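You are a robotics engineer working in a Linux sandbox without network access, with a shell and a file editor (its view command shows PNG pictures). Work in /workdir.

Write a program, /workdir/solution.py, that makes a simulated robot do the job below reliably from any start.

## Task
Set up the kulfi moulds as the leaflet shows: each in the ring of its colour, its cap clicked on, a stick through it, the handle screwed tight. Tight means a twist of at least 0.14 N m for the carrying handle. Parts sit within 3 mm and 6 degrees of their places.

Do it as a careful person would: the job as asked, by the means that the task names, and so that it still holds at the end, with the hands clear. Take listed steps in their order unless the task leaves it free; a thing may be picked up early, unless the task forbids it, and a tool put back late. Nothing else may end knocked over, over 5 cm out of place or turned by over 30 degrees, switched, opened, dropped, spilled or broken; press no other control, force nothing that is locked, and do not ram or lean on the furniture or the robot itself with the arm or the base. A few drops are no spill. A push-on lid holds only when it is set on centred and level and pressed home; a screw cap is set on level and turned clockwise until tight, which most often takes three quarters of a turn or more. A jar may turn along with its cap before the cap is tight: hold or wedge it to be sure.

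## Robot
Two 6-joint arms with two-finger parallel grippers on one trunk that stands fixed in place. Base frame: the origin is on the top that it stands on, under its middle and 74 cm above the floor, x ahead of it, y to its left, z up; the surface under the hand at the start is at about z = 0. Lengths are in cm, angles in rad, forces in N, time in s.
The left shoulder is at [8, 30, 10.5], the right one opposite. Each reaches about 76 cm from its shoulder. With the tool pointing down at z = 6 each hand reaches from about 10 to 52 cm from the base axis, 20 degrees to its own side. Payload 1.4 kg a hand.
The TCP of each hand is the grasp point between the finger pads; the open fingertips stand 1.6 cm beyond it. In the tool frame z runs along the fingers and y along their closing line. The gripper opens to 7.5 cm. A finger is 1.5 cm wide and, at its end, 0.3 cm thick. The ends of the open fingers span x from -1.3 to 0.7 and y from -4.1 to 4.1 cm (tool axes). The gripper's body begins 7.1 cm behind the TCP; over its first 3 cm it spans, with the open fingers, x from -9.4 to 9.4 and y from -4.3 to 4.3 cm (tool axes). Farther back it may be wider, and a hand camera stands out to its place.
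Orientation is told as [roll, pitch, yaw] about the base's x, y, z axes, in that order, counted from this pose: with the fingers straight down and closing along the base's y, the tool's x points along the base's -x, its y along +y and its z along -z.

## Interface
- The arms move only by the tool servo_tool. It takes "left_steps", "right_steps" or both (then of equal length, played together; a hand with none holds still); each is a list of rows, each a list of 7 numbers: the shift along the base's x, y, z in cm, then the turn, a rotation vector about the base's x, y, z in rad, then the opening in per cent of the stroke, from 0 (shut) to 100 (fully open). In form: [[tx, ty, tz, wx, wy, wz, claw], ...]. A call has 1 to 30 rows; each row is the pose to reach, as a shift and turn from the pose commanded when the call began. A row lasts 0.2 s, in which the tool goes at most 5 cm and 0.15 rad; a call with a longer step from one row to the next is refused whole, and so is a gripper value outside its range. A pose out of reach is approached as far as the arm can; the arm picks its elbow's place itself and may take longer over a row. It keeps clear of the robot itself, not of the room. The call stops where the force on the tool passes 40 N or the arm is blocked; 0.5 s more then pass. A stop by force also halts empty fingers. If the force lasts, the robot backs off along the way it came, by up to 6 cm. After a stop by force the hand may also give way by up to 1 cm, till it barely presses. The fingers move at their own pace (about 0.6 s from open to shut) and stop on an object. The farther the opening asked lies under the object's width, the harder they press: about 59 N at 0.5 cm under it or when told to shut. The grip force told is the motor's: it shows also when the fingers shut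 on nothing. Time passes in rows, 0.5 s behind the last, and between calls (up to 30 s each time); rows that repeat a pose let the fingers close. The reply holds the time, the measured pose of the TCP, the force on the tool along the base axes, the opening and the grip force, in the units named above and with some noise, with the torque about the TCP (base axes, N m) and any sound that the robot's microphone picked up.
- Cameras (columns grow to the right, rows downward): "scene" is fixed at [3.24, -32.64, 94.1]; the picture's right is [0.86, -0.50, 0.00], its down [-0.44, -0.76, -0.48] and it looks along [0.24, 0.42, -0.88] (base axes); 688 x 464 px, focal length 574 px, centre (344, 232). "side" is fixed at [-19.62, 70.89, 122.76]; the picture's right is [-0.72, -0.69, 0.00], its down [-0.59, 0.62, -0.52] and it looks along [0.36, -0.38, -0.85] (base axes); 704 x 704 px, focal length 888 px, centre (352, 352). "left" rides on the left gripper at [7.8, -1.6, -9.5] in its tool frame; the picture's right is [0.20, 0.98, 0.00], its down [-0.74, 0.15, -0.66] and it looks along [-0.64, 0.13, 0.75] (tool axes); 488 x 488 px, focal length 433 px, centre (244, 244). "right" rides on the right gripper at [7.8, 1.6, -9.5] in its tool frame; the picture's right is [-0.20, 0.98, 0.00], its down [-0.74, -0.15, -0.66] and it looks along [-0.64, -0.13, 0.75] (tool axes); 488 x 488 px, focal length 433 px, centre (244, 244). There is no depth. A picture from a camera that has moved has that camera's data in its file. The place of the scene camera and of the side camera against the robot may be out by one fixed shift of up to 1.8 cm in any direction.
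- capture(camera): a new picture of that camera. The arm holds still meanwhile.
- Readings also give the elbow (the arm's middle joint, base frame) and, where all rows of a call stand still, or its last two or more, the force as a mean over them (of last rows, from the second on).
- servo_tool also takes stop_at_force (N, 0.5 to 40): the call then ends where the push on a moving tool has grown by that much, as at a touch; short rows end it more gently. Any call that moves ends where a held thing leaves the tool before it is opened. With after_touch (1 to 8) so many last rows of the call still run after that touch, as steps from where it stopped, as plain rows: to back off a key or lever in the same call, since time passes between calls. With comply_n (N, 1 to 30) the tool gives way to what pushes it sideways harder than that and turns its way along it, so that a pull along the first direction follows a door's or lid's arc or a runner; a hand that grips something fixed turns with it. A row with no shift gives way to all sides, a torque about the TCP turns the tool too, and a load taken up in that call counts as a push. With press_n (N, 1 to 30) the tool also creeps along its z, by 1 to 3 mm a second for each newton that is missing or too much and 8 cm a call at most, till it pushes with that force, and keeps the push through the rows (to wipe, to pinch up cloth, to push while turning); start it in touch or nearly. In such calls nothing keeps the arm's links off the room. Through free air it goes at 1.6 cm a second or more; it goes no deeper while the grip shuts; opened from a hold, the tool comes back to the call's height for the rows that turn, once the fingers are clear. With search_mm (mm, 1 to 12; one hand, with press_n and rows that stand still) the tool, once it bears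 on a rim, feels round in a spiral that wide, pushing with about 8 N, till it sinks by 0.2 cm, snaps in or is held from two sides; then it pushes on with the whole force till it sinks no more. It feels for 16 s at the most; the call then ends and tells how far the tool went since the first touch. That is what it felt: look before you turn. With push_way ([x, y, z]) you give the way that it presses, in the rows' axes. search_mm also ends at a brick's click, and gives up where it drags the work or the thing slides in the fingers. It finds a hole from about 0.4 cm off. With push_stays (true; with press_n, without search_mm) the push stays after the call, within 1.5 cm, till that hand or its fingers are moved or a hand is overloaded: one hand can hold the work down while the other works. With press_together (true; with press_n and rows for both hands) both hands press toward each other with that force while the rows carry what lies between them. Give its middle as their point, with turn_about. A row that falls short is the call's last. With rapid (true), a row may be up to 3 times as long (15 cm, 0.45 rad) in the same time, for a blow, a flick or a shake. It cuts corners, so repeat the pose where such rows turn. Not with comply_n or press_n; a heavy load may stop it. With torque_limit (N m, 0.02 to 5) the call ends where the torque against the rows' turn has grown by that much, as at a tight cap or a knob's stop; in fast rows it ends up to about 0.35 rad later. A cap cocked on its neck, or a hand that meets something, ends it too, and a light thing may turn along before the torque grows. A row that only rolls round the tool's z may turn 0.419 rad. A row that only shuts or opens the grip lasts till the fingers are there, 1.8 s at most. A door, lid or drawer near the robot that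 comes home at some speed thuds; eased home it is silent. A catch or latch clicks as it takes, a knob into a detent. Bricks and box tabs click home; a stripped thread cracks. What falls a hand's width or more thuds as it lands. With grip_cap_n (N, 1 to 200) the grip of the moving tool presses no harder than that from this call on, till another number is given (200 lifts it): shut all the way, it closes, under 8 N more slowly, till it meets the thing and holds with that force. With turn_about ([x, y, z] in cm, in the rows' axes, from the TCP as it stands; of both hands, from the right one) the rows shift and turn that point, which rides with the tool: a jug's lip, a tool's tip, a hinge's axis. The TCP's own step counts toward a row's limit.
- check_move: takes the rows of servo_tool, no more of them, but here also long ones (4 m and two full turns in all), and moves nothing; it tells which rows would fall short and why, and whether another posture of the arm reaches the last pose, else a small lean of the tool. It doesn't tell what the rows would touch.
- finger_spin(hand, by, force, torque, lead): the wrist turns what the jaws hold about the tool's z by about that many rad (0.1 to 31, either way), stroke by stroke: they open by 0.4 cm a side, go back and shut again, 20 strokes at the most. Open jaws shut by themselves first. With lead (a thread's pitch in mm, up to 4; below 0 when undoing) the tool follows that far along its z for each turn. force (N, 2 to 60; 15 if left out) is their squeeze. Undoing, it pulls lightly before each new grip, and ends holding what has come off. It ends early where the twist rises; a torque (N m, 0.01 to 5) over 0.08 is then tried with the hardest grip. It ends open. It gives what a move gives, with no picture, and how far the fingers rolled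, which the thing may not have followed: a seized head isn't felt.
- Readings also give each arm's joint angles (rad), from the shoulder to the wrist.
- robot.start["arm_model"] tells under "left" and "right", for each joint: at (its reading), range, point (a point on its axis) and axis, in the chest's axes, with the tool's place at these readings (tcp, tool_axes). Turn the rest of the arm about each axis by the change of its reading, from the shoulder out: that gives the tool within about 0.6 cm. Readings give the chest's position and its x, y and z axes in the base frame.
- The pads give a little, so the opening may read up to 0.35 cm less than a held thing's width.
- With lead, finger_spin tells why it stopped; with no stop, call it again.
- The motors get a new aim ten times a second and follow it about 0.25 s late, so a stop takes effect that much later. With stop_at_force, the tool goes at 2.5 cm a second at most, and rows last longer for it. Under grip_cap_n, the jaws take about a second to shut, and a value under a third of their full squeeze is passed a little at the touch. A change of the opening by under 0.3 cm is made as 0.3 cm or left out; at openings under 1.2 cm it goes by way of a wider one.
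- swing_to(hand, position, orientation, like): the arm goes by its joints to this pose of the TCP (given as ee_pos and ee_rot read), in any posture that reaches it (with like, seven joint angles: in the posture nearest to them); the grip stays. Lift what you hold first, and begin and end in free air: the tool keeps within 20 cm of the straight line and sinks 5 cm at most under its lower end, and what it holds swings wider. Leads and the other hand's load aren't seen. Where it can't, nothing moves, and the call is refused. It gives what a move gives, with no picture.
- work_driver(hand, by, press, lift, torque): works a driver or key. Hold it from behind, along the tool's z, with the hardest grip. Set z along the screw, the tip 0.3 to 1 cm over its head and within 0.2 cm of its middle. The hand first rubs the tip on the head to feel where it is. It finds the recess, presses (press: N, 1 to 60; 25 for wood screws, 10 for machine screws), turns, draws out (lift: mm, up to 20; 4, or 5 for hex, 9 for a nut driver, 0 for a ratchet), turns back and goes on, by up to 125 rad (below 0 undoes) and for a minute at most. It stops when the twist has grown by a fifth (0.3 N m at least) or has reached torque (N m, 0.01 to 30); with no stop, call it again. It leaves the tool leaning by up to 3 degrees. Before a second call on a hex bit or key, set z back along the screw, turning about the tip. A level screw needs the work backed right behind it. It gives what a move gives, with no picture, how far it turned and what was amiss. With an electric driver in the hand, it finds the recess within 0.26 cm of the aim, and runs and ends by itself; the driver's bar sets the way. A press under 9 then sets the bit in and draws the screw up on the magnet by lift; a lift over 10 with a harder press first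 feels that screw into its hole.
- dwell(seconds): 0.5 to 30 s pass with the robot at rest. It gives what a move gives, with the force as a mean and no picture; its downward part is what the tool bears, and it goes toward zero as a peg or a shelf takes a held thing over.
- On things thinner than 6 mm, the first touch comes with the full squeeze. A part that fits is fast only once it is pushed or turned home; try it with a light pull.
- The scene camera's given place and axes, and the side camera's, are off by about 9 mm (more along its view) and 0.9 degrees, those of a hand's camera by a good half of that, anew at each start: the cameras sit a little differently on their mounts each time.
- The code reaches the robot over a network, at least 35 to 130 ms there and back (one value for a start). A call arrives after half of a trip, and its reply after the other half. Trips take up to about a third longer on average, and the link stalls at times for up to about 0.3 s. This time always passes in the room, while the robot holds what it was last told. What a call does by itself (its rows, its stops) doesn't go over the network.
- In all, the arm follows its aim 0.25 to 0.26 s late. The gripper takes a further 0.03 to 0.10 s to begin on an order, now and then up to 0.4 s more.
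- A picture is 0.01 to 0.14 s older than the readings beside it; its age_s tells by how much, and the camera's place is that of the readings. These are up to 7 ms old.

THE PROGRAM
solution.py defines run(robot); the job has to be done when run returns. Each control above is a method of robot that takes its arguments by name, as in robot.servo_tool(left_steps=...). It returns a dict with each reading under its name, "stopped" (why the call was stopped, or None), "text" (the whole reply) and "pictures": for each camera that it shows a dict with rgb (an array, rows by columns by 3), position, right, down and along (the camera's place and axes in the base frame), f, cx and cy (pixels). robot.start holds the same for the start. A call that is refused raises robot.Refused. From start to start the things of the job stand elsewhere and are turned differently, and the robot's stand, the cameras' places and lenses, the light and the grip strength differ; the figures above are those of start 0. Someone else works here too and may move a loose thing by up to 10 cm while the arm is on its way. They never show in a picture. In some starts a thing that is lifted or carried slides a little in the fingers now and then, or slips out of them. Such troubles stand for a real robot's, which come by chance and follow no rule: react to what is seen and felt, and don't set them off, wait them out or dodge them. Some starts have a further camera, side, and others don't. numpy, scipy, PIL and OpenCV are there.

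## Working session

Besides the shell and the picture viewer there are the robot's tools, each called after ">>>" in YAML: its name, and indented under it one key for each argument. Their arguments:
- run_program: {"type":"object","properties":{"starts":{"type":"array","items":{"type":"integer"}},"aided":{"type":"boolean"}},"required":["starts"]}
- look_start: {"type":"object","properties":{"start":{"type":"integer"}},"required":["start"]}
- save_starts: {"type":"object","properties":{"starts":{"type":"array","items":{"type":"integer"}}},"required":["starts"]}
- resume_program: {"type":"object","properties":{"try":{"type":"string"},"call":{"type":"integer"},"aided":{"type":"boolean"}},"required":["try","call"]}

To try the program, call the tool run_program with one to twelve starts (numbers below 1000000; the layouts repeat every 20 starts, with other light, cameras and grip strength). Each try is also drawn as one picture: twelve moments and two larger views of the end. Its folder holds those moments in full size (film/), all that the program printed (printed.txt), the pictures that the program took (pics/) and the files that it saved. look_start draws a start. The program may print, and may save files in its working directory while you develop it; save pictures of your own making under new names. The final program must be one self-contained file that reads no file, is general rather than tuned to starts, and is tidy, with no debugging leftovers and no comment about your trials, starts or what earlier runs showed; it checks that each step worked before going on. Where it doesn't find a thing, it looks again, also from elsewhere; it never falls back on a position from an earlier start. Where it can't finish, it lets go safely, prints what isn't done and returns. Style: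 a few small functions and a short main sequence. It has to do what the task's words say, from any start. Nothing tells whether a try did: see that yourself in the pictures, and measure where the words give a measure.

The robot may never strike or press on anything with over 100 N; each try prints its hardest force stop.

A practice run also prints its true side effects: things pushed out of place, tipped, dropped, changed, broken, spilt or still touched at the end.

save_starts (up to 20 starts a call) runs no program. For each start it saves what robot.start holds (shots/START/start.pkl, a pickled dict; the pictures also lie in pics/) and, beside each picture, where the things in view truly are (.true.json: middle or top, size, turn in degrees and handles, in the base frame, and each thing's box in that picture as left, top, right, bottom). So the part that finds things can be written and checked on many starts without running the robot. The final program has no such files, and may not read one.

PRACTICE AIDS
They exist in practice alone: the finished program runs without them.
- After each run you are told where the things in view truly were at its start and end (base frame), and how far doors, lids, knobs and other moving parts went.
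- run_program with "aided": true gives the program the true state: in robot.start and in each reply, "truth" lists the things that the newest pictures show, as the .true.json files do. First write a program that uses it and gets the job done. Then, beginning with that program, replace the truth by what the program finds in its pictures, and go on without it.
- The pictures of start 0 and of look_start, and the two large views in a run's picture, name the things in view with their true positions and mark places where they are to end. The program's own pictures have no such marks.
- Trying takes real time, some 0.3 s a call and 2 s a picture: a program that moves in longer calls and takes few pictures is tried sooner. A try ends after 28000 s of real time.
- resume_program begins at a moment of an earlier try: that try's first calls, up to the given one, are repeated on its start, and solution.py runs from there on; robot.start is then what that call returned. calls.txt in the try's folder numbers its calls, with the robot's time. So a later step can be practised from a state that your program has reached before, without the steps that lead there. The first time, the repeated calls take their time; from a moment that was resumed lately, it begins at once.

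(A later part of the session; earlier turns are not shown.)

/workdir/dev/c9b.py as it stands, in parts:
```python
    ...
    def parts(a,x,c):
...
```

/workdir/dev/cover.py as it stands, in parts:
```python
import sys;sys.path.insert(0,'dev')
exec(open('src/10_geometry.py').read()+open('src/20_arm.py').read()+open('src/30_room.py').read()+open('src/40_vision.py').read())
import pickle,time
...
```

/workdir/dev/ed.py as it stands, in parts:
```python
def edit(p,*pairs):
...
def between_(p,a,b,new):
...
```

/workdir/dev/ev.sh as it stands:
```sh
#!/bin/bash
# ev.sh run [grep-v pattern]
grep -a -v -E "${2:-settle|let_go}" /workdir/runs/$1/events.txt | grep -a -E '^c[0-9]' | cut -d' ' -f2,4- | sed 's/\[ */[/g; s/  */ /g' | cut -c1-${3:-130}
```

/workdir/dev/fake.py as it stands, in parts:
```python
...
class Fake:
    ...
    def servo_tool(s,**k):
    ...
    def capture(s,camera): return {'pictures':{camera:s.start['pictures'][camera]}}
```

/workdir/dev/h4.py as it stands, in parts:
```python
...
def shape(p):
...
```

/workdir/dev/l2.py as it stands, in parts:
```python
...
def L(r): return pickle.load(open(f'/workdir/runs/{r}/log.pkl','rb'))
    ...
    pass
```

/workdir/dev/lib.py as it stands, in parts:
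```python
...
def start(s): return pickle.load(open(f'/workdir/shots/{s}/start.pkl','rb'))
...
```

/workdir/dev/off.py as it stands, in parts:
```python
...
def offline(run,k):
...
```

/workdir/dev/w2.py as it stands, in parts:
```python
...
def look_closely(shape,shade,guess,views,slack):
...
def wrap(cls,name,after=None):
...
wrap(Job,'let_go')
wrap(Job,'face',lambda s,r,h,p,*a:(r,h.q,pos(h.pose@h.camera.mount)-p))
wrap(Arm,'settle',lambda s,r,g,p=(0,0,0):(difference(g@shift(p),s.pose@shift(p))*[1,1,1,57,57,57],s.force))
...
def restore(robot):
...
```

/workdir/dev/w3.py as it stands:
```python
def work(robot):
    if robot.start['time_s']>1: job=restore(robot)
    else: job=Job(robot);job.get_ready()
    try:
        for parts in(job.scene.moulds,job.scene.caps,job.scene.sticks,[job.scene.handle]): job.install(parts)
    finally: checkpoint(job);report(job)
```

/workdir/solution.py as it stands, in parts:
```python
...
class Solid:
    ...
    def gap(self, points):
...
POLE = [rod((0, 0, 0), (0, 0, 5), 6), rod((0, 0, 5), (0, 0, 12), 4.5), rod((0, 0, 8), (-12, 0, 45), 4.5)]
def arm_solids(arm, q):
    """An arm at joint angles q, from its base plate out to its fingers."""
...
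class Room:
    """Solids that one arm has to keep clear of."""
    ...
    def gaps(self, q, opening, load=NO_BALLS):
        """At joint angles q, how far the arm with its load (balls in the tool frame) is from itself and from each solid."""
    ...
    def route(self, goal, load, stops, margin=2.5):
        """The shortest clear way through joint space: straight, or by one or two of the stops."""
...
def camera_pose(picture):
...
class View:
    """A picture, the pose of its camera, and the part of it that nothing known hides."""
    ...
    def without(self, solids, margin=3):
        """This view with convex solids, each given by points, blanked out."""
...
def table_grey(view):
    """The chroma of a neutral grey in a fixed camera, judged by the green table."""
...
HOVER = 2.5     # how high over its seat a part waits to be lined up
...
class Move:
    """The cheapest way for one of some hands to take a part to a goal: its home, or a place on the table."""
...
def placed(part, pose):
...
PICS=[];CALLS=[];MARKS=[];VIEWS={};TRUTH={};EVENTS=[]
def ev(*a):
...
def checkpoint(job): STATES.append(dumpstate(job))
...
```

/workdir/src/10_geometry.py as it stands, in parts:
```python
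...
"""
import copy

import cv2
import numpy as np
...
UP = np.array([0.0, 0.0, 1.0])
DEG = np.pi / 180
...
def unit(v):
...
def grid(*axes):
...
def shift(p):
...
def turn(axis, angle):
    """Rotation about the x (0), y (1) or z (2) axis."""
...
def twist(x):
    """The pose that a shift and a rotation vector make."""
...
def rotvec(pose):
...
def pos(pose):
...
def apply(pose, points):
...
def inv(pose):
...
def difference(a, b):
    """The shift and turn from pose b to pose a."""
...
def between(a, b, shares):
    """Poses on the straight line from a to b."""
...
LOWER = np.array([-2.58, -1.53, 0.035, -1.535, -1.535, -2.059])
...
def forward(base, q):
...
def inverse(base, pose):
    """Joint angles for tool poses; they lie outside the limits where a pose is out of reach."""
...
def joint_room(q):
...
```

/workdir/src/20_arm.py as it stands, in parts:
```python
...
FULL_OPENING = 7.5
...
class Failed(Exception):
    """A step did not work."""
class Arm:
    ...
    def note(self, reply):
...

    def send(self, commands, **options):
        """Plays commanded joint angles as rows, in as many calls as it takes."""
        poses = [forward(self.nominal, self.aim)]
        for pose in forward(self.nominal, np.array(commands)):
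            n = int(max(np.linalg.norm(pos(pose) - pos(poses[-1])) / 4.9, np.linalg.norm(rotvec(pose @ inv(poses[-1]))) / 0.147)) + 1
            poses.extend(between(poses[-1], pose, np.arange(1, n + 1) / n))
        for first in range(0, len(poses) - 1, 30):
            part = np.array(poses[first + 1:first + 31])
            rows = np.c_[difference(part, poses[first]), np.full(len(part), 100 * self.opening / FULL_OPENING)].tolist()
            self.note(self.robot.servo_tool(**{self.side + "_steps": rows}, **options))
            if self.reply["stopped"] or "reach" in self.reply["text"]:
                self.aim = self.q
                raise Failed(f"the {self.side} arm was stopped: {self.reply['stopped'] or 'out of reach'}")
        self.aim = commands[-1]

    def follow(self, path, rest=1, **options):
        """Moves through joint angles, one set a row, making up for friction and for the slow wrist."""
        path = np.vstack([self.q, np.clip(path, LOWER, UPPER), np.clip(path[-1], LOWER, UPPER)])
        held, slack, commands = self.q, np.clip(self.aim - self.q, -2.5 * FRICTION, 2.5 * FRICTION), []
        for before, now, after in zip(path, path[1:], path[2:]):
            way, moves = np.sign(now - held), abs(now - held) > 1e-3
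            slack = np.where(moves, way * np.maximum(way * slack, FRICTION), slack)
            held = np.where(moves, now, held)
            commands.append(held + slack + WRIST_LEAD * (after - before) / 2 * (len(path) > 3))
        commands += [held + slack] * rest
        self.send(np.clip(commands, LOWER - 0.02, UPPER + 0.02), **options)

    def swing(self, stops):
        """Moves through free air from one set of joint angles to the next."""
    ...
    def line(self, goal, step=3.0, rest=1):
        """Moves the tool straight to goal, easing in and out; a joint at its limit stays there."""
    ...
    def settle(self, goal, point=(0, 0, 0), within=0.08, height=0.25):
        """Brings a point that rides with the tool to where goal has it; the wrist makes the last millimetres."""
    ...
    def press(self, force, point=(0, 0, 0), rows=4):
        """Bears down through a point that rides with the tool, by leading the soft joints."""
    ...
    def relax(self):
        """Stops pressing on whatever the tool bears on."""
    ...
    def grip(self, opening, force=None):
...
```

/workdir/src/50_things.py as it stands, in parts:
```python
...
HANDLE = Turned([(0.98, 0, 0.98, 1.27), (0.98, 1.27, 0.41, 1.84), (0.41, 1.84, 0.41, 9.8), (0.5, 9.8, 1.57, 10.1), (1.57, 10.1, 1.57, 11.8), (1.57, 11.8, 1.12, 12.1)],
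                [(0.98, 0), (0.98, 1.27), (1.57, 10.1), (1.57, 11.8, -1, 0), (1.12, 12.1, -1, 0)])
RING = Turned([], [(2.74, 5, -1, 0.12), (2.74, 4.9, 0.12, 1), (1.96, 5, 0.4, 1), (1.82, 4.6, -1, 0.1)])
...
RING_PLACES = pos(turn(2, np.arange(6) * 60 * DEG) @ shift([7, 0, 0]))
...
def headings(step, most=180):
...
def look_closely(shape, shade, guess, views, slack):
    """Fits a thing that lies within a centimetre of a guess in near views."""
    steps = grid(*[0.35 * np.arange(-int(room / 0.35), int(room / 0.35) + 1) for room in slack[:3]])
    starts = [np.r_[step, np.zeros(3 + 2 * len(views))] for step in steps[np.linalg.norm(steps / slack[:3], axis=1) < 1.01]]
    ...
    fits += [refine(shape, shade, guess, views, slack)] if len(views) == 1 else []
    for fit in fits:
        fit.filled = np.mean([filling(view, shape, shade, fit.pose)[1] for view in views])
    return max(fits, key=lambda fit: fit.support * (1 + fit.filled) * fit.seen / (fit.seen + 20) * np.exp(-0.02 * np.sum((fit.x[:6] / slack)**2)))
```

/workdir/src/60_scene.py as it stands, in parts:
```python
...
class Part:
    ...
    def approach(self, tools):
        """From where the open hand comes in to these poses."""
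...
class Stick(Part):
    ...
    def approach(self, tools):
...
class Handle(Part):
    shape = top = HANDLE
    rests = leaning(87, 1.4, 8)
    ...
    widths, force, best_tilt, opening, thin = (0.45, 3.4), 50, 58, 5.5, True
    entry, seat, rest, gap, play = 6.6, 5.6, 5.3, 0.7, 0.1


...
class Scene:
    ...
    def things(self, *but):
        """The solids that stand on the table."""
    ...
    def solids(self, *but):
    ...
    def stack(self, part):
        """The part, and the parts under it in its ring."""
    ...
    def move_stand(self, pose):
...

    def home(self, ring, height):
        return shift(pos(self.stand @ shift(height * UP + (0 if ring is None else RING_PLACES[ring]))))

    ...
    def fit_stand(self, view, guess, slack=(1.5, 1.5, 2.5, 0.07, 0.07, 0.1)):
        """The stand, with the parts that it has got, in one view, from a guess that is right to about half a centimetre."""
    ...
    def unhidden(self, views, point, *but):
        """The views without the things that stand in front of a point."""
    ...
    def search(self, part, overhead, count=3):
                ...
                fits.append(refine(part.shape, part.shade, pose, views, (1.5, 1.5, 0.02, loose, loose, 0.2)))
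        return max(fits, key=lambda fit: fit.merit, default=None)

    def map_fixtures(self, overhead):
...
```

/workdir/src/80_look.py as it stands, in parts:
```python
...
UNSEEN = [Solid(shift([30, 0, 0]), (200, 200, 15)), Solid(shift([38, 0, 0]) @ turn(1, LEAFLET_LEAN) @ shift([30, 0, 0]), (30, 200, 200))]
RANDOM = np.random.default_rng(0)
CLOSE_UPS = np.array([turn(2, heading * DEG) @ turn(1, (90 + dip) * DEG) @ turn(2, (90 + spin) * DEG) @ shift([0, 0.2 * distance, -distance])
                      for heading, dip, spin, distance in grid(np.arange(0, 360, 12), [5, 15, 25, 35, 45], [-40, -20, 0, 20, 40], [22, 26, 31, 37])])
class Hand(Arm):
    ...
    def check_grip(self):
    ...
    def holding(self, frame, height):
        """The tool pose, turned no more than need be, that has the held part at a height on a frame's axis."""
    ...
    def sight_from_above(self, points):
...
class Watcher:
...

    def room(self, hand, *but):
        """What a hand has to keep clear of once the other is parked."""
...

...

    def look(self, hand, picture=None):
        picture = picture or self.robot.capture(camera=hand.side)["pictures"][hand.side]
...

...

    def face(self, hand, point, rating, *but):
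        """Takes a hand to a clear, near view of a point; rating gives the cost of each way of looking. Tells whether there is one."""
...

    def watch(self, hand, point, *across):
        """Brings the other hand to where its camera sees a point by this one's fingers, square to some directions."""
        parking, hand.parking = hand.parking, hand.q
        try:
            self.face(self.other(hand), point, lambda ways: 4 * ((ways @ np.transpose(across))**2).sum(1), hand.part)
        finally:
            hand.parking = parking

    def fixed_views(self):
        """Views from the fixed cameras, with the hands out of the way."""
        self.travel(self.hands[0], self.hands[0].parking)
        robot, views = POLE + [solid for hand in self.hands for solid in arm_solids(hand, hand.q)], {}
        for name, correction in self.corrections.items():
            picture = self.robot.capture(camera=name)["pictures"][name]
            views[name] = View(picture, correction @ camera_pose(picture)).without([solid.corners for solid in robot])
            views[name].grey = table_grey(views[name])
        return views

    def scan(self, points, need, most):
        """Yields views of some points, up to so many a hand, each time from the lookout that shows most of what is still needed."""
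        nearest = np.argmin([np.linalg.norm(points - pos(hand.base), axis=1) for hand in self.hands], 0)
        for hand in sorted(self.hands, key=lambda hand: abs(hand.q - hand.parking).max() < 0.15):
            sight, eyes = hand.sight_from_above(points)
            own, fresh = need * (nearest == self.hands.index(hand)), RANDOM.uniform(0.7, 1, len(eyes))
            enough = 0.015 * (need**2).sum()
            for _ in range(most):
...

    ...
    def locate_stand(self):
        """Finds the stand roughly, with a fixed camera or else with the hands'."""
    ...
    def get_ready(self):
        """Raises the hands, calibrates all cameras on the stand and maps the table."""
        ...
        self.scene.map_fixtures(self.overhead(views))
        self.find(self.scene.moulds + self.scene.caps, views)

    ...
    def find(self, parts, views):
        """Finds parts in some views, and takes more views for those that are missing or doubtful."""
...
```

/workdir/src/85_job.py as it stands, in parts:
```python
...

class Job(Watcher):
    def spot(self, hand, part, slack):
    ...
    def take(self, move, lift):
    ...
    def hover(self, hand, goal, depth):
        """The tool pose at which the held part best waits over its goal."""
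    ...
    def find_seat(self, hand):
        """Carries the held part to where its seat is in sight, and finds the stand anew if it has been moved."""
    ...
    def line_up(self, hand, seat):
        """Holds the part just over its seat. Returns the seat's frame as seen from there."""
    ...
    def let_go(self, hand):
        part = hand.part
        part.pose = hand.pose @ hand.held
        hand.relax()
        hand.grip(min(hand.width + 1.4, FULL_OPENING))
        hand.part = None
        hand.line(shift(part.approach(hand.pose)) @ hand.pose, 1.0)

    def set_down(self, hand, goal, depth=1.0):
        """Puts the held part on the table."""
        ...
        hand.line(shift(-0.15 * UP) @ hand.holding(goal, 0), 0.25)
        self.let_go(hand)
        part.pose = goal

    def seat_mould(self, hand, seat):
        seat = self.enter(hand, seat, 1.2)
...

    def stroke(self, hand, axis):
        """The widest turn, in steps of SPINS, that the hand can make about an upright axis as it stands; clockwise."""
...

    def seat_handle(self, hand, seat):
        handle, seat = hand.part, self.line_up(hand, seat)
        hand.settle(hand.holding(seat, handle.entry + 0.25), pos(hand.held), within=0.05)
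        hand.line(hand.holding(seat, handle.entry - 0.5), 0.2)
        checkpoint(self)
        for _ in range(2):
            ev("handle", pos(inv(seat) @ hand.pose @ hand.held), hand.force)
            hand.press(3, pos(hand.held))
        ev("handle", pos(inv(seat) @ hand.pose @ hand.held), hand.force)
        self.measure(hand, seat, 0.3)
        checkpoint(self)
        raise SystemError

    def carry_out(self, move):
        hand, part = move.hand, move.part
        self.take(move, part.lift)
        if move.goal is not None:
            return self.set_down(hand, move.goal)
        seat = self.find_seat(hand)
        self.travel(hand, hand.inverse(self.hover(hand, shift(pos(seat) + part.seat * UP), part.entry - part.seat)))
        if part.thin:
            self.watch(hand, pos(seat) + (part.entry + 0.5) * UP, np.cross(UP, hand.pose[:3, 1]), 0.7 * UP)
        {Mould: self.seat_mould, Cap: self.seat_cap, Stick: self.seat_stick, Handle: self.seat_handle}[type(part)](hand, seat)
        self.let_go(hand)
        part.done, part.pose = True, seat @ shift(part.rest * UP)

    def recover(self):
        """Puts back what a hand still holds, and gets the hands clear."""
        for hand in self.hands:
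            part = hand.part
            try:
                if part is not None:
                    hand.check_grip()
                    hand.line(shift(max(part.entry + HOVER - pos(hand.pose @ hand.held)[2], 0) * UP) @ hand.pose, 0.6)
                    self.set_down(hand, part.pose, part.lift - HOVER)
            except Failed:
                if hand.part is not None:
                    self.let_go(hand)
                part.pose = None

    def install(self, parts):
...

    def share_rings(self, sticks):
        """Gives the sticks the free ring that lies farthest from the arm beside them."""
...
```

```bash
cd /workdir && dev/ev.sh 026_start28 'fit|settle' 170
```

```text
p-1 state 0.004940703469509922 /workdir/runs/025_start28/states.pkl 1524.5 1524.5
p-1 turn 1.5 -0.0 [1.9 -1.5 2.2] [0.06, 0.06, 0.0] [16. -31. 35. -29. -48. 46.]
p-1 turn 3.0 0.8 [1. -2.9 1.4] [0.17, 0.02, 0.26] [21. -37. 42. -45. -61. 58.]
p-1 turn 4.5 2.5 [0.1 -3.9 2.4] [0.22, -0.03, 0.28] [20. -30. 32. -34. -59. 53.]
p0 PEEK 3 [38.37 19.3 -0.05] 28.9 [-0.02 -0.01 5.32]
p0 turn 6.0 3.6 [1.3 -3.1 1.6] [0.15, 0.06, 0.27] [23. -31. 33. -35. -67. 59.]
p0 turn 7.5 4.9 [1. -2.3 1.7] [0.17, -0.04, 0.3] [25. -31. 34. -36. -71. 62.]
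p0 turn 9.0 6.6 [0.8 -2.3 1.5] [0.2, 0.01, 0.28] [22. -31. 34. -36. -65. 58.]
p1 PEEK 6 [38.36 19.3 -0.05] 28.9 [-0.02 -0.01 5.35]
p1 turn 10.5 7.6 [1.4 -4.6 2.9] [0.27, 0.13, 0.53] [25. -30. 32. -34. -74. 68.]
p1 turn 12.0 8.6 [1. -4.5 1.9] [0.29, 0.08, 0.68] [25. -25. 26. -28. -79. 75.]
p1 turn 13.5 10.0 [-0.4 -3.6 1.9] [0.3, 0.03, 0.64] [22. -21. 22. -29. -77. 75.]
p2 PEEK 9 [38.26 19.46 -0.05] 27.3 [-0.04 -0.01 5.35]
p2 turn 15.0 11.0 [-6.8 -2.2 0.2] [0.23, -0.05, 0.75] [25. 9. -8. -41. -85. 84.]
p2 turn 16.5 12.0 [-3. -2.8 2.6] [0.14, 0.03, 0.74] [26. -14. 19. -47. -92. 93.]
p2 turn 18.0 14.0 [-0.6 -3.1 2.6] [0.12, 0.12, 0.59] [20. -17. 26. -45. -80. 83.]
p3 PEEK 12 [38.25 19.48 -0.05] 27.0 [-0.03 -0.01 5.35]
p3 turn 19.5 15.8 [0.8 -2.1 2.9] [0.13, 0.11, 0.53] [20. -14. 24. -32. -80. 76.]
p3 turn 21.0 16.9 [-6.9 -0.2 0.3] [0.12, 0.05, 0.66] [23. 7. -7. -40. -87. 82.]
p3 turn 22.5 18.5 [-3.5 0.4 2.5] [0.03, -0.02, 0.42] [23. -11. 16. -41. -87. 77.]
p4 PEEK 15 [38.25 19.49 -0.05] 27.0 [-0.03 -0.01 5.35]
p4 cpu 2
```

```bash
cd /workdir && cat > dev/cover2.py <<'E'
exec(open('/workdir/dev/off.py').read())
job=offline('020_start28',0)
xs,ys=np.arange(56,-3,-4.),np.arange(64,-50,-4.)
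P=grid(xs,ys,[2])
for h in job.hands:
    s,_=h.sight_from_above(P);n=(s>.7).sum(0).reshape(len(xs),-1)
    print(h.side,len(h.lookouts))
    for x,row in zip(xs,n): print(f'{x:3.0f}',' '.join(f'{min(v,99):2d}' for v in row))
print('   ',' '.join(f'{abs(y):2.0f}' for y in ys))
E
python3 dev/cover2.py; dev/ev.sh 015_start36 'xxx' | tail -20;  dev/ev.sh 015_start33 'xxx' | tail -8
```

```text
left 4182
 56  6  7  8 10 11 15 18 24 19 17 18 15 11 11 12  5  4  2  0  2  1  0  0  0  0  0  0  0  0
 52 10 12 10 15 16 18 22 25 21 18 16 18 21 15 13  8  6  2  4  0  3  2  0  0  0  0  0  0  0
 48 13 14 18 14 18 19 22 25 21 16 17 16 15 12 16 15 14  8 11  7  1  4  1  1  0  0  0  0  0
 44 13 18 13 16 14 17 17 20 17 15 12 13 14 13 17 14 17 14 16 10  8  3  3  2  1  1  0  0  0
 40 17 16 16 15  9 12 16 14 10  8  9 11 15 15 20 19 19 19 19 13  9  6  4  2  2  0  0  0  0
 36 22 19 13 12  8  7  7  9  7  6  7 11 11 14 21 22 23 20 19 18 13  3  2  1  1  1  0  0  0
 32 17 11  7  7  6  6  3  4  3  2  3  6  9  9 14 21 20 26 22 18 12  9  4  2  1  1  0  0  0
 28 18 13  9  5  6  3  1  1  2  2  3  4  7  9 10 14 16 22 23 19 13  9  8  3  3  2  2  1  0
 24 16 11  8  7  4  0  0  1  1  1  3  3  5  6  8 12 15 17 22 22 13  9  8  3  2  3  2  1  0
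 20 11  9  7  4  2  0  0  0  1  1  0  1  1  0  2  4  6 14 17 23 16  9  8  2  2  2  1  1  0
 16 10  7  3  1  1  0  0  0  0  0  0  0  0  0  0  5  7 13 16 15 13 12  6  1  2  1  0  0  0
 12  8  4  2  1  1  1  0  0  0  0  0  0  0  0  0  3  7 10 14 11 11 11  6  2  2  1  0  0  0
  8  9  3  3  1  1  0  0  0  0  0  1  0  0  0  0  1  3  6  8  9  8 10  7  2  1  0  0  0  0
  4  8  3  0  0  0  0  0  0  0  0  0  0  0  0  0  1  3  4  5  7  7  8  5  2  0  0  0  0  0
  0  8  3  1  1  0  0  0  1  0  0  1  0  0  1  0  0  2  2  4  6  6  6  2  1  0  0  0  0  0
right 4202
 56  0  0  0  0  0  0  0  0  1  1  4  4  4  5  4  3  4  5  6 11 13 14 14 16 18 14 11 11  9
 52  0  0  0  0  0  0  0  0  1  1  5  7  8  8 11 12 13 10 13 16 20 17 17 18 23 24 18 16 16
 48  0  0  0  0  0  0  1  1  2  4  6  7 13 13 14 16 18 20 21 24 24 18 16 20 22 21 23 20 20
 44  0  0  0  0  0  1  2  2  3  8 10 11 14 18 14 18 20 19 21 24 20 17 13 14 19 20 17 16 22
 40  0  0  0  0  1  0  1  4  7 12 14 15 16 18 17 20 21 18 21 22 15 11 10 14 13 11 18 16 10
 36  0  0  0  0  0  0  3  4  9 15 15 15 17 19 20 18 13 16 17 18 11  9 11 11 10 11 12 11  9
 32  0  0  0  0  0  0  2  2  9 11 12 15 15 16 20 14 11 13 15 11  8  7  7  7  7  6  6  7  7
 28  0  0  0  0  0  1  1  1  6  9  9 11 16 20 17 12 13 14 14  8  4  4  2  2  4  3  3  4  5
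 24  0  0  0  0  0  1  2  1  5  6  8 10 14 18 14 13 10  8  8  5  3  2  0  1  1  1  1  2  3
 20  0  0  0  0  1  1  1  2  4  5  5 11 12 11 10  8  9  9  7  4  2  0  0  0  0  0  0  2  2
 16  0  0  0  0  1  1  1  4  6  4  8  7  7 10  8  7  6  3  1  0  0  0  0  0  0  0  1  2  2
 12  0  0  0  0  1  2  2  3  4  4  6  8  6  8  7  3  4  1  0  0  0  0  0  0  0  0  1  2  2
  8  0  0  0  0  0  2  2  2  2  4  8  7  8  8  6  2  2  0  0  0  0  0  0  0  0  0  0  0  1
  4  0  0  0  0  0  0  1  1  1  2  5  6  6  4  4  2  1  0  0  0  0  0  0  1  0  0  0  0  1
  0  0  0  0  0  0  0  0  1  1  2  4  4  2  3  4  2  0  0  0  0  0  0  0  0  0  0  0  0  2
    64 60 56 52 48 44 40 36 32 28 24 20 16 12  8  4  0  4  8 12 16 20 24 28 32 36 40 44 48
p20 search white cap 17 0.69 
p27 search pink mould 24 0.74 e[0.19 -0.49 0. ] 0/0
p27 search blue mould 24 0.47 e[0.5 2.37 -0.55] 26/0
p27 search pink cap 24 0.13 e[15.24 82.18 -0.05] 0/0
p29 search blue mould 26 0.71 e[-0.16 0.8 -0.9 ] 0/0
p29 search pink cap 26 0.13 e[15.24 82.18 -0.05] 0/0
p32 search pink cap 29 0.12 e[14.81 81.89 -0.06] 0/0
p35 pink mould e[0.19 -0.49 0. ] 0/0
p35 blue mould e[-0.16 0.8 -0.9 ] 0/0
p35 orange mould e[0.27 -0.22 -0. ] 0/0
p35 white mould e[0.28 -0.24 -0.09] 82/83
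p35 yellow mould e[-0.08 -0.1 0.01] 0/0
p35 green mould e[-0.02 -0.04 -0.01] 0/0
p35 pink cap NONE
p35 blue cap 
p35 orange cap 
p35 white cap 
p35 yellow cap e[-0.66 0.31 0.1 ] 17/18
p35 green cap e[-0.43 0.06 0.11] 18/18
p35 cpu 71
p21 green mould e[0.17 0.26 -0.01] 0/0
p21 pink cap e[0.03 0.12 -0.06] 0/0
p21 blue cap e[-0.15 0.15 -0.04] 0/0
p21 orange cap e[-0.03 0.05 0.1 ] 18/18
p21 white cap 
p21 yellow cap NONE
p21 green cap e[-0.05 0.2 -0.05] 0/0
p21 cpu 68
```

```bash
cd /workdir && grep -a -h '##' runs/0*/events.txt | cut -d' ' -f4- | sed 's/[0-9.]\+/N/g' | sort | uniq -c | sort -rn | cut -c1-420 | head -20; python3 - <<'E'
exec(open('/workdir/dev/l2.py').read())
lg=L('019_start28');n,k,o=lg['calls'][-1];print(np.array(k['left_steps']));print(o['text'][:900]);print(lg['calls'][-2][2]['left_ee_pos'],lg['calls'][-2][2]['left_joint angles'])
E
```

```text
      6 ## None ['heard: snap']
      3 ## stopped in row N (left hand): the torque grew by the amount asked; the commanded pose is now the measured one ['stopped in row N (left hand): the torque grew by the amount asked; the commanded pose is now the measured one']
      2 ## None ['right hand out of reach, approached as far as the arm can: row N (row N: the arm would meet the other arm; short by N cm and N rad)']
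      1 ## None ['right hand out of reach, approached as far as the arm can: row N (row N: the arm would meet the other arm; short by N cm and N rad)', 'the left forearm leant on something, up to N N']
      1 ## None ['left hand out of reach, approached as far as the arm can: row N (row N: joint N at its end (N is at the shoulder); short by N cm and N rad)']
      1 ## None ['heard: thud']
[[-0.46  0.41  0.39  0.01  0.02 -0.   25.07]
 [-0.96  0.66  1.41  0.    0.03 -0.01 25.07]
 [-0.93  1.02  2.82 -0.    0.02 -0.01 25.07]
 [ 0.13  1.11  3.93 -0.01 -0.03 -0.   25.07]
 [ 0.57  1.17  4.38 -0.01 -0.05 -0.   25.07]
 [ 0.57  1.17  4.38 -0.01 -0.05 -0.   25.07]]
time_s: 927.2
left_ee_pos: [31.04, 23.48, 21.69]
left_ee_rot: [-0.073, -0.337, -0.983]
left_force: [-2.5, -1.0, -2.7]
left_wrist_torque: [-0.02, 0.01, 0.02]
left_grip_width: 1.89
left_finger_force: 0.0
left_joint angles: [0.185, -0.042, 0.0, 1.48, 1.517, 1.279, -0.784]
left_elbow: [6.9, 29.79, 36.88]
left hand out of reach, approached as far as the arm can: row 3 (row 3: joint 4 at its end (1 is at the shoulder); short by 0.7 cm and 0.0 rad)
right_ee_pos: [18.62, 14.34, 26.31]
right_ee_rot: [0.812, -0.461, 0.259]
right_force: [0.2, -0.6, -0.4]
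right_wrist_torque: [-0.05, 0.02, 0.0]
right_grip_width: 6.45
right_finger_force: 0.1
right_joint angles: [1.147, 0.129, 0.0, 1.422, 0.703, 1.349, 0.794]
right_elbow: [8.21, -25.1, 36.7]
left joints allow a turn about the tool's z of: [1.222, -3.142]
chest position: [-0.0, -0.01, 10.52]
chest axes: [[1.0, 0.0, 0.0], [0.0, 1.0, 0.0], [0.0, 0.0, 1.0]
[32.07, 22.69, 19.42] [0.204, -0.044, 0.0, 1.578, 1.4, 1.279, -0.761]
```

```bash
cd /workdir && python3 - <<'E'
exec(open('dev/ed.py').read())
between_('src/20_arm.py','    def send(self','    def follow','''    def send(self, commands, **options):
        """Plays commanded joint angles as rows, in as many calls as it takes. Tells whether a torque limit ended them."""
        poses = [forward(self.nominal, self.aim)]
        for pose in forward(self.nominal, np.array(commands)):
            n = int(max(np.linalg.norm(pos(pose) - pos(poses[-1])) / 4.9, np.linalg.norm(rotvec(pose @ inv(poses[-1]))) / 0.147)) + 1
            poses.extend(between(poses[-1], pose, np.arange(1, n + 1) / n))
        for first in range(0, len(poses) - 1, 30):
            part = np.array(poses[first + 1:first + 31])
            rows = np.c_[difference(part, poses[first]), np.full(len(part), 100 * self.opening / FULL_OPENING)].tolist()
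            try:
                self.note(self.robot.servo_tool(**{self.side + "_steps": rows}, **options))
            except self.robot.Refused as refusal:
                raise Failed(f"a move was refused: {refusal}")
            stop, self.aim = self.reply["stopped"], self.q
            if stop and "torque grew" in stop:
                return True
            if stop or np.linalg.norm(pos(forward(self.nominal, self.q) - part[-1])) > 2.5 and "reach" in self.reply["text"]:
                raise Failed(f"the {self.side} arm was stopped: {stop or 'out of reach'}")
        self.aim = commands[-1]
        return False

''')
edit('src/20_arm.py',('        self.send(np.clip(commands, LOWER - 0.02','        return self.send(np.clip(commands, LOWER - 0.02'))
edit('src/50_things.py',('(1.12, 12.1, -1, 0)','(1.12, 12.1)'))
between_('src/80_look.py','    def room(self','    def look(self','''    def room(self, hand, *but, now=False):
        """What a hand has to keep clear of, now or once the other is parked."""
        known, other = UNSEEN + POLE if self.scene.spots is None else self.scene.solids(*but), self.other(hand)
        return Room(hand, known + arm_solids(other, other.q if now else other.parking))

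    def move(self, hand, q, within=0.01):
        """Takes a hand through free air to joint angles q."""
        if abs(hand.q - q).max() > within:
            hand.swing(self.room(hand, hand.part, now=True).route(q, hand.load, hand.lookouts))

    def park(self, hand):
        self.move(hand, hand.parking, 0.15)

    def travel(self, hand, q):
        self.park(self.other(hand))
        self.move(hand, q)

''')
between_('src/80_look.py','    def face(self','    def scan(self','''    def watch(self, hand, point, *across):
        """Brings the other hand to where its camera has a clear, near view of a point by this one's fingers, square to some directions."""
        other, cameras = self.other(hand), shift(point) @ CLOSE_UPS
        q, ways = other.inverse(cameras @ inv(other.camera.mount)), pos(cameras) - point
        costs = 4 * ((unit(ways) @ np.transpose(across))**2).sum(1) + np.linalg.norm(ways, axis=1) / 15 + 0.15 * abs(q - other.q).sum(1) + 0.3 * (q[:, 4:]**2).sum(1)
        best = np.argsort(np.where(joint_room(q) > 0.08, costs, np.inf))[:600]
        best = best[(joint_room(q[best]) > 0.08) & (self.room(other, now=True).gaps(q[best], FULL_OPENING).min(-1) > 3)]
        if not len(best):
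            raise Failed(f"the {other.side} hand can't get a view of the {hand.part}")
        rays = point + unit(ways[best])[:, None] * np.arange(3, 16, 0.5)[:, None]
        hidden = 1 - np.min([solid.gap(rays).min(1) for solid in self.scene.things(hand.part)], 0).clip(0, 1.2)
        self.move(other, q[best[(costs[best] + 3 * hidden).argmin()]])

    def fixed_views(self):
        """Views from the fixed cameras, with the hands out of the way."""
        self.travel(self.hands[0], self.hands[0].parking)
        robot, views = POLE + [solid for hand in self.hands for solid in arm_solids(hand, hand.q)], {}
        for name, correction in self.corrections.items():
            picture = self.robot.capture(camera=name)["pictures"][name]
            views[name] = View(picture, correction @ camera_pose(picture)).without([solid.corners for solid in robot])
            views[name].grey = table_grey(views[name])
        return views

''')
edit('src/80_look.py',('''        nearest = np.argmin([np.linalg.norm(points - pos(hand.base), axis=1) for hand in self.hands], 0)
        for hand in sorted(self.hands, key=lambda hand: abs(hand.q - hand.parking).max() < 0.15):
            sight, eyes = hand.sight_from_above(points)
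            own, fresh = need * (nearest == self.hands.index(hand)), RANDOM.uniform(0.7, 1, len(eyes))
''','''        sights = {hand: hand.sight_from_above(points) for hand in self.hands}
        suited = np.argmax([np.sort(sight, 0)[-8:].sum(0) + 0.01 * sight.sum(0) for sight, _ in sights.values()], 0)
        for hand in sorted(self.hands, key=lambda hand: abs(hand.q - hand.parking).max() < 0.15):
            sight, eyes = sights[hand]
            own, fresh = need * (suited == self.hands.index(hand)), RANDOM.uniform(0.7, 1, len(eyes))
'''),
('self.find(self.scene.moulds + self.scene.caps, views)','self.find(self.scene.moulds + self.scene.caps + [self.scene.handle], views)'))
edit('src/60_scene.py',('''        return max(fits, key=lambda fit: fit.merit, default=None)
''','''        for fit in fits:
            fit.merit *= 0.6 if any(solid.gap(apply(fit.pose, part.shape.core)[1]) < -1 for solid in self.clutter) else 1
        return max(fits, key=lambda fit: fit.merit, default=None)
'''),
('''    def home(self, ring, height):''','''    def note_home(self, part):
        part.done, part.pose = True, self.home(part.ring, part.rest)

    def home(self, ring, height):'''),
('entry, seat, rest, gap, play = 6.6, 5.6, 5.3, 0.7, 0.1','entry, seat, rest, gap, play = 6.6, 5.9, 5.35, 0.7, 0.1'))
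between_('src/85_job.py','    def stroke(self','    def share_rings','''    def seat_handle(self, hand, seat):
        handle = hand.part
        self.line_up(hand, seat)
        hand.settle(hand.holding(seat, handle.entry + 0.25), pos(hand.held), within=0.05)
        hand.line(hand.holding(seat, handle.seat), 0.2)
        for _ in range(2):
            hand.press(3, pos(hand.held))
        ev("handle", pos(inv(seat) @ hand.pose @ hand.held), hand.force)
        if pos(inv(seat) @ hand.pose @ hand.held)[2] > handle.seat + 0.3:
            raise Failed("the handle doesn't go onto its stud")

    def stroke(self, hand):
        """The tool poses of the widest clockwise turn that the hand can give the handle as it holds it."""
        axis = pos(hand.pose @ hand.held @ shift(KNOB * UP))
        tools = shift(axis) @ headings(5, 65)[::-1] @ shift(-axis) @ hand.pose
        q, here = hand.inverse(tools), len(tools) // 2
        able = (joint_room(q) > 0.1) & (self.room(hand, hand.part).gaps(q, 4.5).min(-1) > 0.6)
        return tools[here - np.cumprod(able[here - 1::-1]).sum():here + 1 + np.cumprod(able[here + 1:]).sum()]

    def screw(self, hand):
        """Turns the handle stroke by stroke, until a fresh grip meets the tightening torque at once."""
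        self.park(self.other(hand))
        tools, turned, snug = self.stroke(hand), 0, False
        while turned < 7 * 360 * DEG and len(tools) > 4:
            path, before = hand.inverse(shift(-min(PITCH * turned, 0.5) * UP) @ tools), hand.pose
            stopped = hand.follow(path[abs(path - hand.q).sum(1).argmin():], torque_limit=0.2)
            angle = -difference(hand.pose, before)[5]
            ev("turn", round((turned + angle) / DEG), stopped, hand.reply[hand.side + "_wrist_torque"])
            if snug and stopped and angle < 20 * DEG:
                return self.wrench(hand)
            turned, snug = turned + max(angle, 20 * DEG), stopped
            hand.relax()
            hand.grip(4.4)
            hand.follow(path[abs(path - hand.q).sum(1).argmin()::-1])
            hand.settle(hand.forward(path[0]), within=0.15)
            hand.grip(0, Handle.force)
            hand.check_grip()
        raise Failed("the handle doesn't get tight")

    def wrench(self, hand):
        """Gives the snug handle a last, slow and firm twist."""
        axis = pos(hand.pose @ hand.held @ shift(KNOB * UP))
        r = hand.follow(hand.inverse(shift(axis) @ turn(2, -np.arange(1, 9) * 2 * DEG) @ shift(-axis) @ hand.pose), torque_limit=0.35)
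        ev("wrench", r, hand.reply[hand.side + "_wrist_torque"])

    def lift_clear(self, hand):
        """Draws the held part up out of its seat."""
        hand.check_grip()
        hand.line(shift(max(hand.part.entry + HOVER - pos(hand.pose @ hand.held)[2], 0) * UP) @ hand.pose, 0.6)

    def bring_home(self, hand):
        """Puts the held part into its seat, in up to three goes."""
        part = hand.part
        for last in (False, False, True):
            try:
                seat = self.find_seat(hand)
                self.travel(hand, hand.inverse(self.hover(hand, shift(pos(seat) + part.seat * UP), part.entry - part.seat)))
                if part.thin:
                    self.watch(hand, pos(seat) + (part.entry + 0.5) * UP, np.cross(UP, hand.pose[:3, 1]), 0.7 * UP)
                return {Mould: self.seat_mould, Cap: self.seat_cap, Stick: self.seat_stick, Handle: self.seat_handle}[type(part)](hand, seat)
            except Failed:
                if last:
                    raise
                self.lift_clear(hand)

    def carry_out(self, move):
        hand, part = move.hand, move.part
        self.take(move, part.lift)
        if move.goal is not None:
            return self.set_down(hand, move.goal)
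        self.bring_home(hand)
        self.scene.note_home(part)
        if part is self.scene.handle:
            self.screw(hand)
        self.let_go(hand)

    def recover(self):
        """Puts back what a hand still holds, or lets go of it if it is home or there is no other way."""
        for hand in self.hands:
            part = hand.part
            if part is not None and not part.done:
                with suppress(Failed):
                    self.lift_clear(hand)
                    self.set_down(hand, part.pose, part.lift - HOVER)
            if hand.part is not None:
                part.done, part.pose = False, None
                with suppress(Failed):
                    self.let_go(hand)

    def stand_views(self):
        """Views of the stand from above, each set right by the stand in it."""
        scene = self.scene
        for _ in range(2):
            views = []
            for view in self.scan(apply(scene.stand, RING_PLACES + 9 * UP), np.full(len(RING_PLACES), 2.2), 4):
                fit = scene.fit_stand(view, scene.stand)
                if fit.support > 0.5 and fit.seen > 150:
                    scene.move_stand(fit.pose)
                    view.pose = inv(fit.pose) @ view.pose
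                    views.append(view)
            for view in views:
                view.pose = scene.stand @ view.pose
            if len(views) > 1:
                return views
            self.locate_stand()
        raise Failed("the stand can't be looked over")

    def inspect(self, parts):
        """Looks whether parts are home. Those that turn up elsewhere count as not done; returns those that lean."""
        scene, views, leaning, missing = self.scene, self.stand_views(), [], []
        for part in parts:
            home, top = scene.home(part.ring, part.rest), shift(part.shape.length * UP)
            clear = list(scene.unhidden(views, apply(home, part.top.core)[1], *scene.stack(part)))
            fit = look_closely(part.top, part.shade, home, clear, np.array([0.8, 0.8, 0.3, 0.03, 0.03, 0.01]))
            ev("inspect", part, round(fit.support, 2), round(fit.filled, 2), pos(fit.pose @ top - home @ top))
            if fit.support < 0.45 or fit.filled < 0.3:
                missing.append(part)
            elif not part.thin:
                part.pose = fit.pose
                leaning += [part] * (np.linalg.norm(pos(fit.pose @ top - home @ top)[:2]) > 0.24).item()
        for part in missing:
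            part.done, part.pose = False, None
        self.find(missing, [])
        for part in missing:
            if part.pose is None:
                scene.note_home(part)
        return leaning

    def straighten(self, part):
        """Lifts a leaning mould a little, by itself or by its cap, and sets it down upright."""
        move = Move(self, self.hands, part)
        if move.cost < np.inf:
            hand, scene = move.hand, self.scene
            self.take(move, 0.4)
            fit = scene.fit_stand(self.look(hand), scene.stand, np.array([0.5, 0.5, 0.3, 0.015, 0.015, 0.04]))
            seat = (fit.pose @ inv(scene.stand) if fit.support > 0.5 else np.eye(4)) @ scene.home(part.ring, 0)
            hand.settle(hand.holding(seat, part.rest + 0.4), pos(hand.held), within=0.05)
            hand.line(hand.holding(seat, part.rest - 0.05), 0.2)
            self.let_go(hand)
            scene.note_home(part)

    def next_move(self, parts):
        """Plans for the parts that are not home yet, after finding those that are lost."""
        self.find([part for part in parts if part.pose is None], [])
        found = [part for part in parts if part.pose is not None]
        if not found:
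            raise Failed(f"the {parts[0]} is nowhere to be seen")
        if isinstance(parts[0], Stick):
            self.share_rings(found)
        return next_move(self, found)

    def install(self, parts):
        """Takes parts home one by one and looks them over, going on after a mishap."""
        scene, mishaps, rounds = self.scene, 0, 0
        for _ in range(3 * len(parts) + 8):
            try:
                checkpoint(self)
                left = [part for part in parts if not part.done]
                if left:
                    self.carry_out(self.next_move(left))
                    continue
                leaning, rounds = self.inspect(parts + [cap for cap in scene.caps if cap.done and cap not in parts]), rounds + 1
                if all(part.done for part in parts) and (not leaning or rounds > 2):
                    return
                for part in leaning:
                    self.straighten(part)
            except Failed as mishap:
                print("Trying again:", mishap)
                self.recover()
        if not all(part.done for part in parts):
            raise Failed(f"not every {type(parts[0]).__name__.lower()} could be put in its place")

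    def lay_out_handle(self):
        """Moves the handle, if it lies where the full stand would be in the way of taking it."""
        try:
            checkpoint(self)
            move = self.next_move([self.scene.handle])
            if move.goal is not None:
                self.carry_out(move)
        except Failed:
            self.recover()

    def finish(self):
        """Lets go, gets the hands clear and tells what isn't done."""
        self.recover()
        for hand in self.hands * 2:
            with suppress(Failed):
                self.park(hand)
        left = [str(part) for part in self.scene.parts if not part.done]
        print("Not done: " + ", ".join(left) if left else "The kulfi set is put together.")

''')
edit('src/85_job.py',('''        part.pose = hand.pose @ hand.held
        hand.relax()
        hand.grip(min(hand.width + 1.4, FULL_OPENING))
        hand.part = None
        hand.line(shift(part.approach(hand.pose)) @ hand.pose, 1.0)
''','''        way = placed(part, hand.pose @ hand.held).approach(hand.pose)
        hand.relax()
        hand.grip(min(hand.width + 1.4, FULL_OPENING))
        hand.part = None
        hand.line(shift(way) @ hand.pose, 1.0)
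'''),('''        self.let_go(hand)
        part.pose = goal
''','''        part.pose = goal
        self.let_go(hand)
'''),('class Job(Watcher):','KNOB, PITCH = 11, 0.125 / (2 * np.pi)     # the height of the handle\'s knob, and how far its thread advances for each rad\n\n\nclass Job(Watcher):'),
('scene, mishaps, rounds = self.scene, 0, 0','scene, rounds = self.scene, 0'))
edit('src/10_geometry.py',('import copy\n','import copy\nfrom contextlib import suppress\n'))
edit('dev/w2.py',("wrap(Job,'face',lambda s,r,h,p,*a:(r,h.q,pos(h.pose@h.camera.mount)-p))","wrap(Job,'watch',lambda s,r,h,p,*a:(pos(s.other(h).pose@s.other(h).camera.mount)-p,))\nwrap(Job,'straighten',lambda s,r,p:(p,))"))
open('dev/w3.py','w').write('''def work(robot):
    if robot.start['time_s']>1: job=restore(robot)
    else: job=Job(robot)
    sc=job.scene
    try:
        if sc.spots is None: job.get_ready()
        if not any(p.done for p in sc.caps):
            job.install(sc.moulds);job.lay_out_handle()
        if not any(p.done for p in sc.sticks): job.install(sc.caps)
        job.install(sc.sticks);job.install([sc.handle])
    except Failed as e: print('Stopped:',e)
    finally: checkpoint(job);job.finish();print(len(PICS),'pics',len(CALLS),'calls')
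''')
E
grep -n "part.approach\|def approach" -n src/*.py; ./mk.sh dev/w2.py dev/w3.py && python3 -c "import ast;ast.parse(open('solution.py').read())"; python3 -m pyflakes solution.py 2>/dev/null | head
```

```text
src/60_scene.py:54:    def approach(self, tools):
src/60_scene.py:93:    def approach(self, tools):
src/70_plan.py:36:    way = part.approach(tools)
src/85_job.py:30:            self.travel(hand, hand.inverse(shift(part.approach(move.tool)) @ move.tool))
src/85_job.py:35:            if np.linalg.norm(difference(shift(part.approach(move.tool)) @ move.tool, hand.pose) * [1, 1, 1, 6, 6, 6]) < 2:
src/85_job.py:38:        hand.line(shift(0.55 * part.approach(move.tool)) @ move.tool, 1.0)
```

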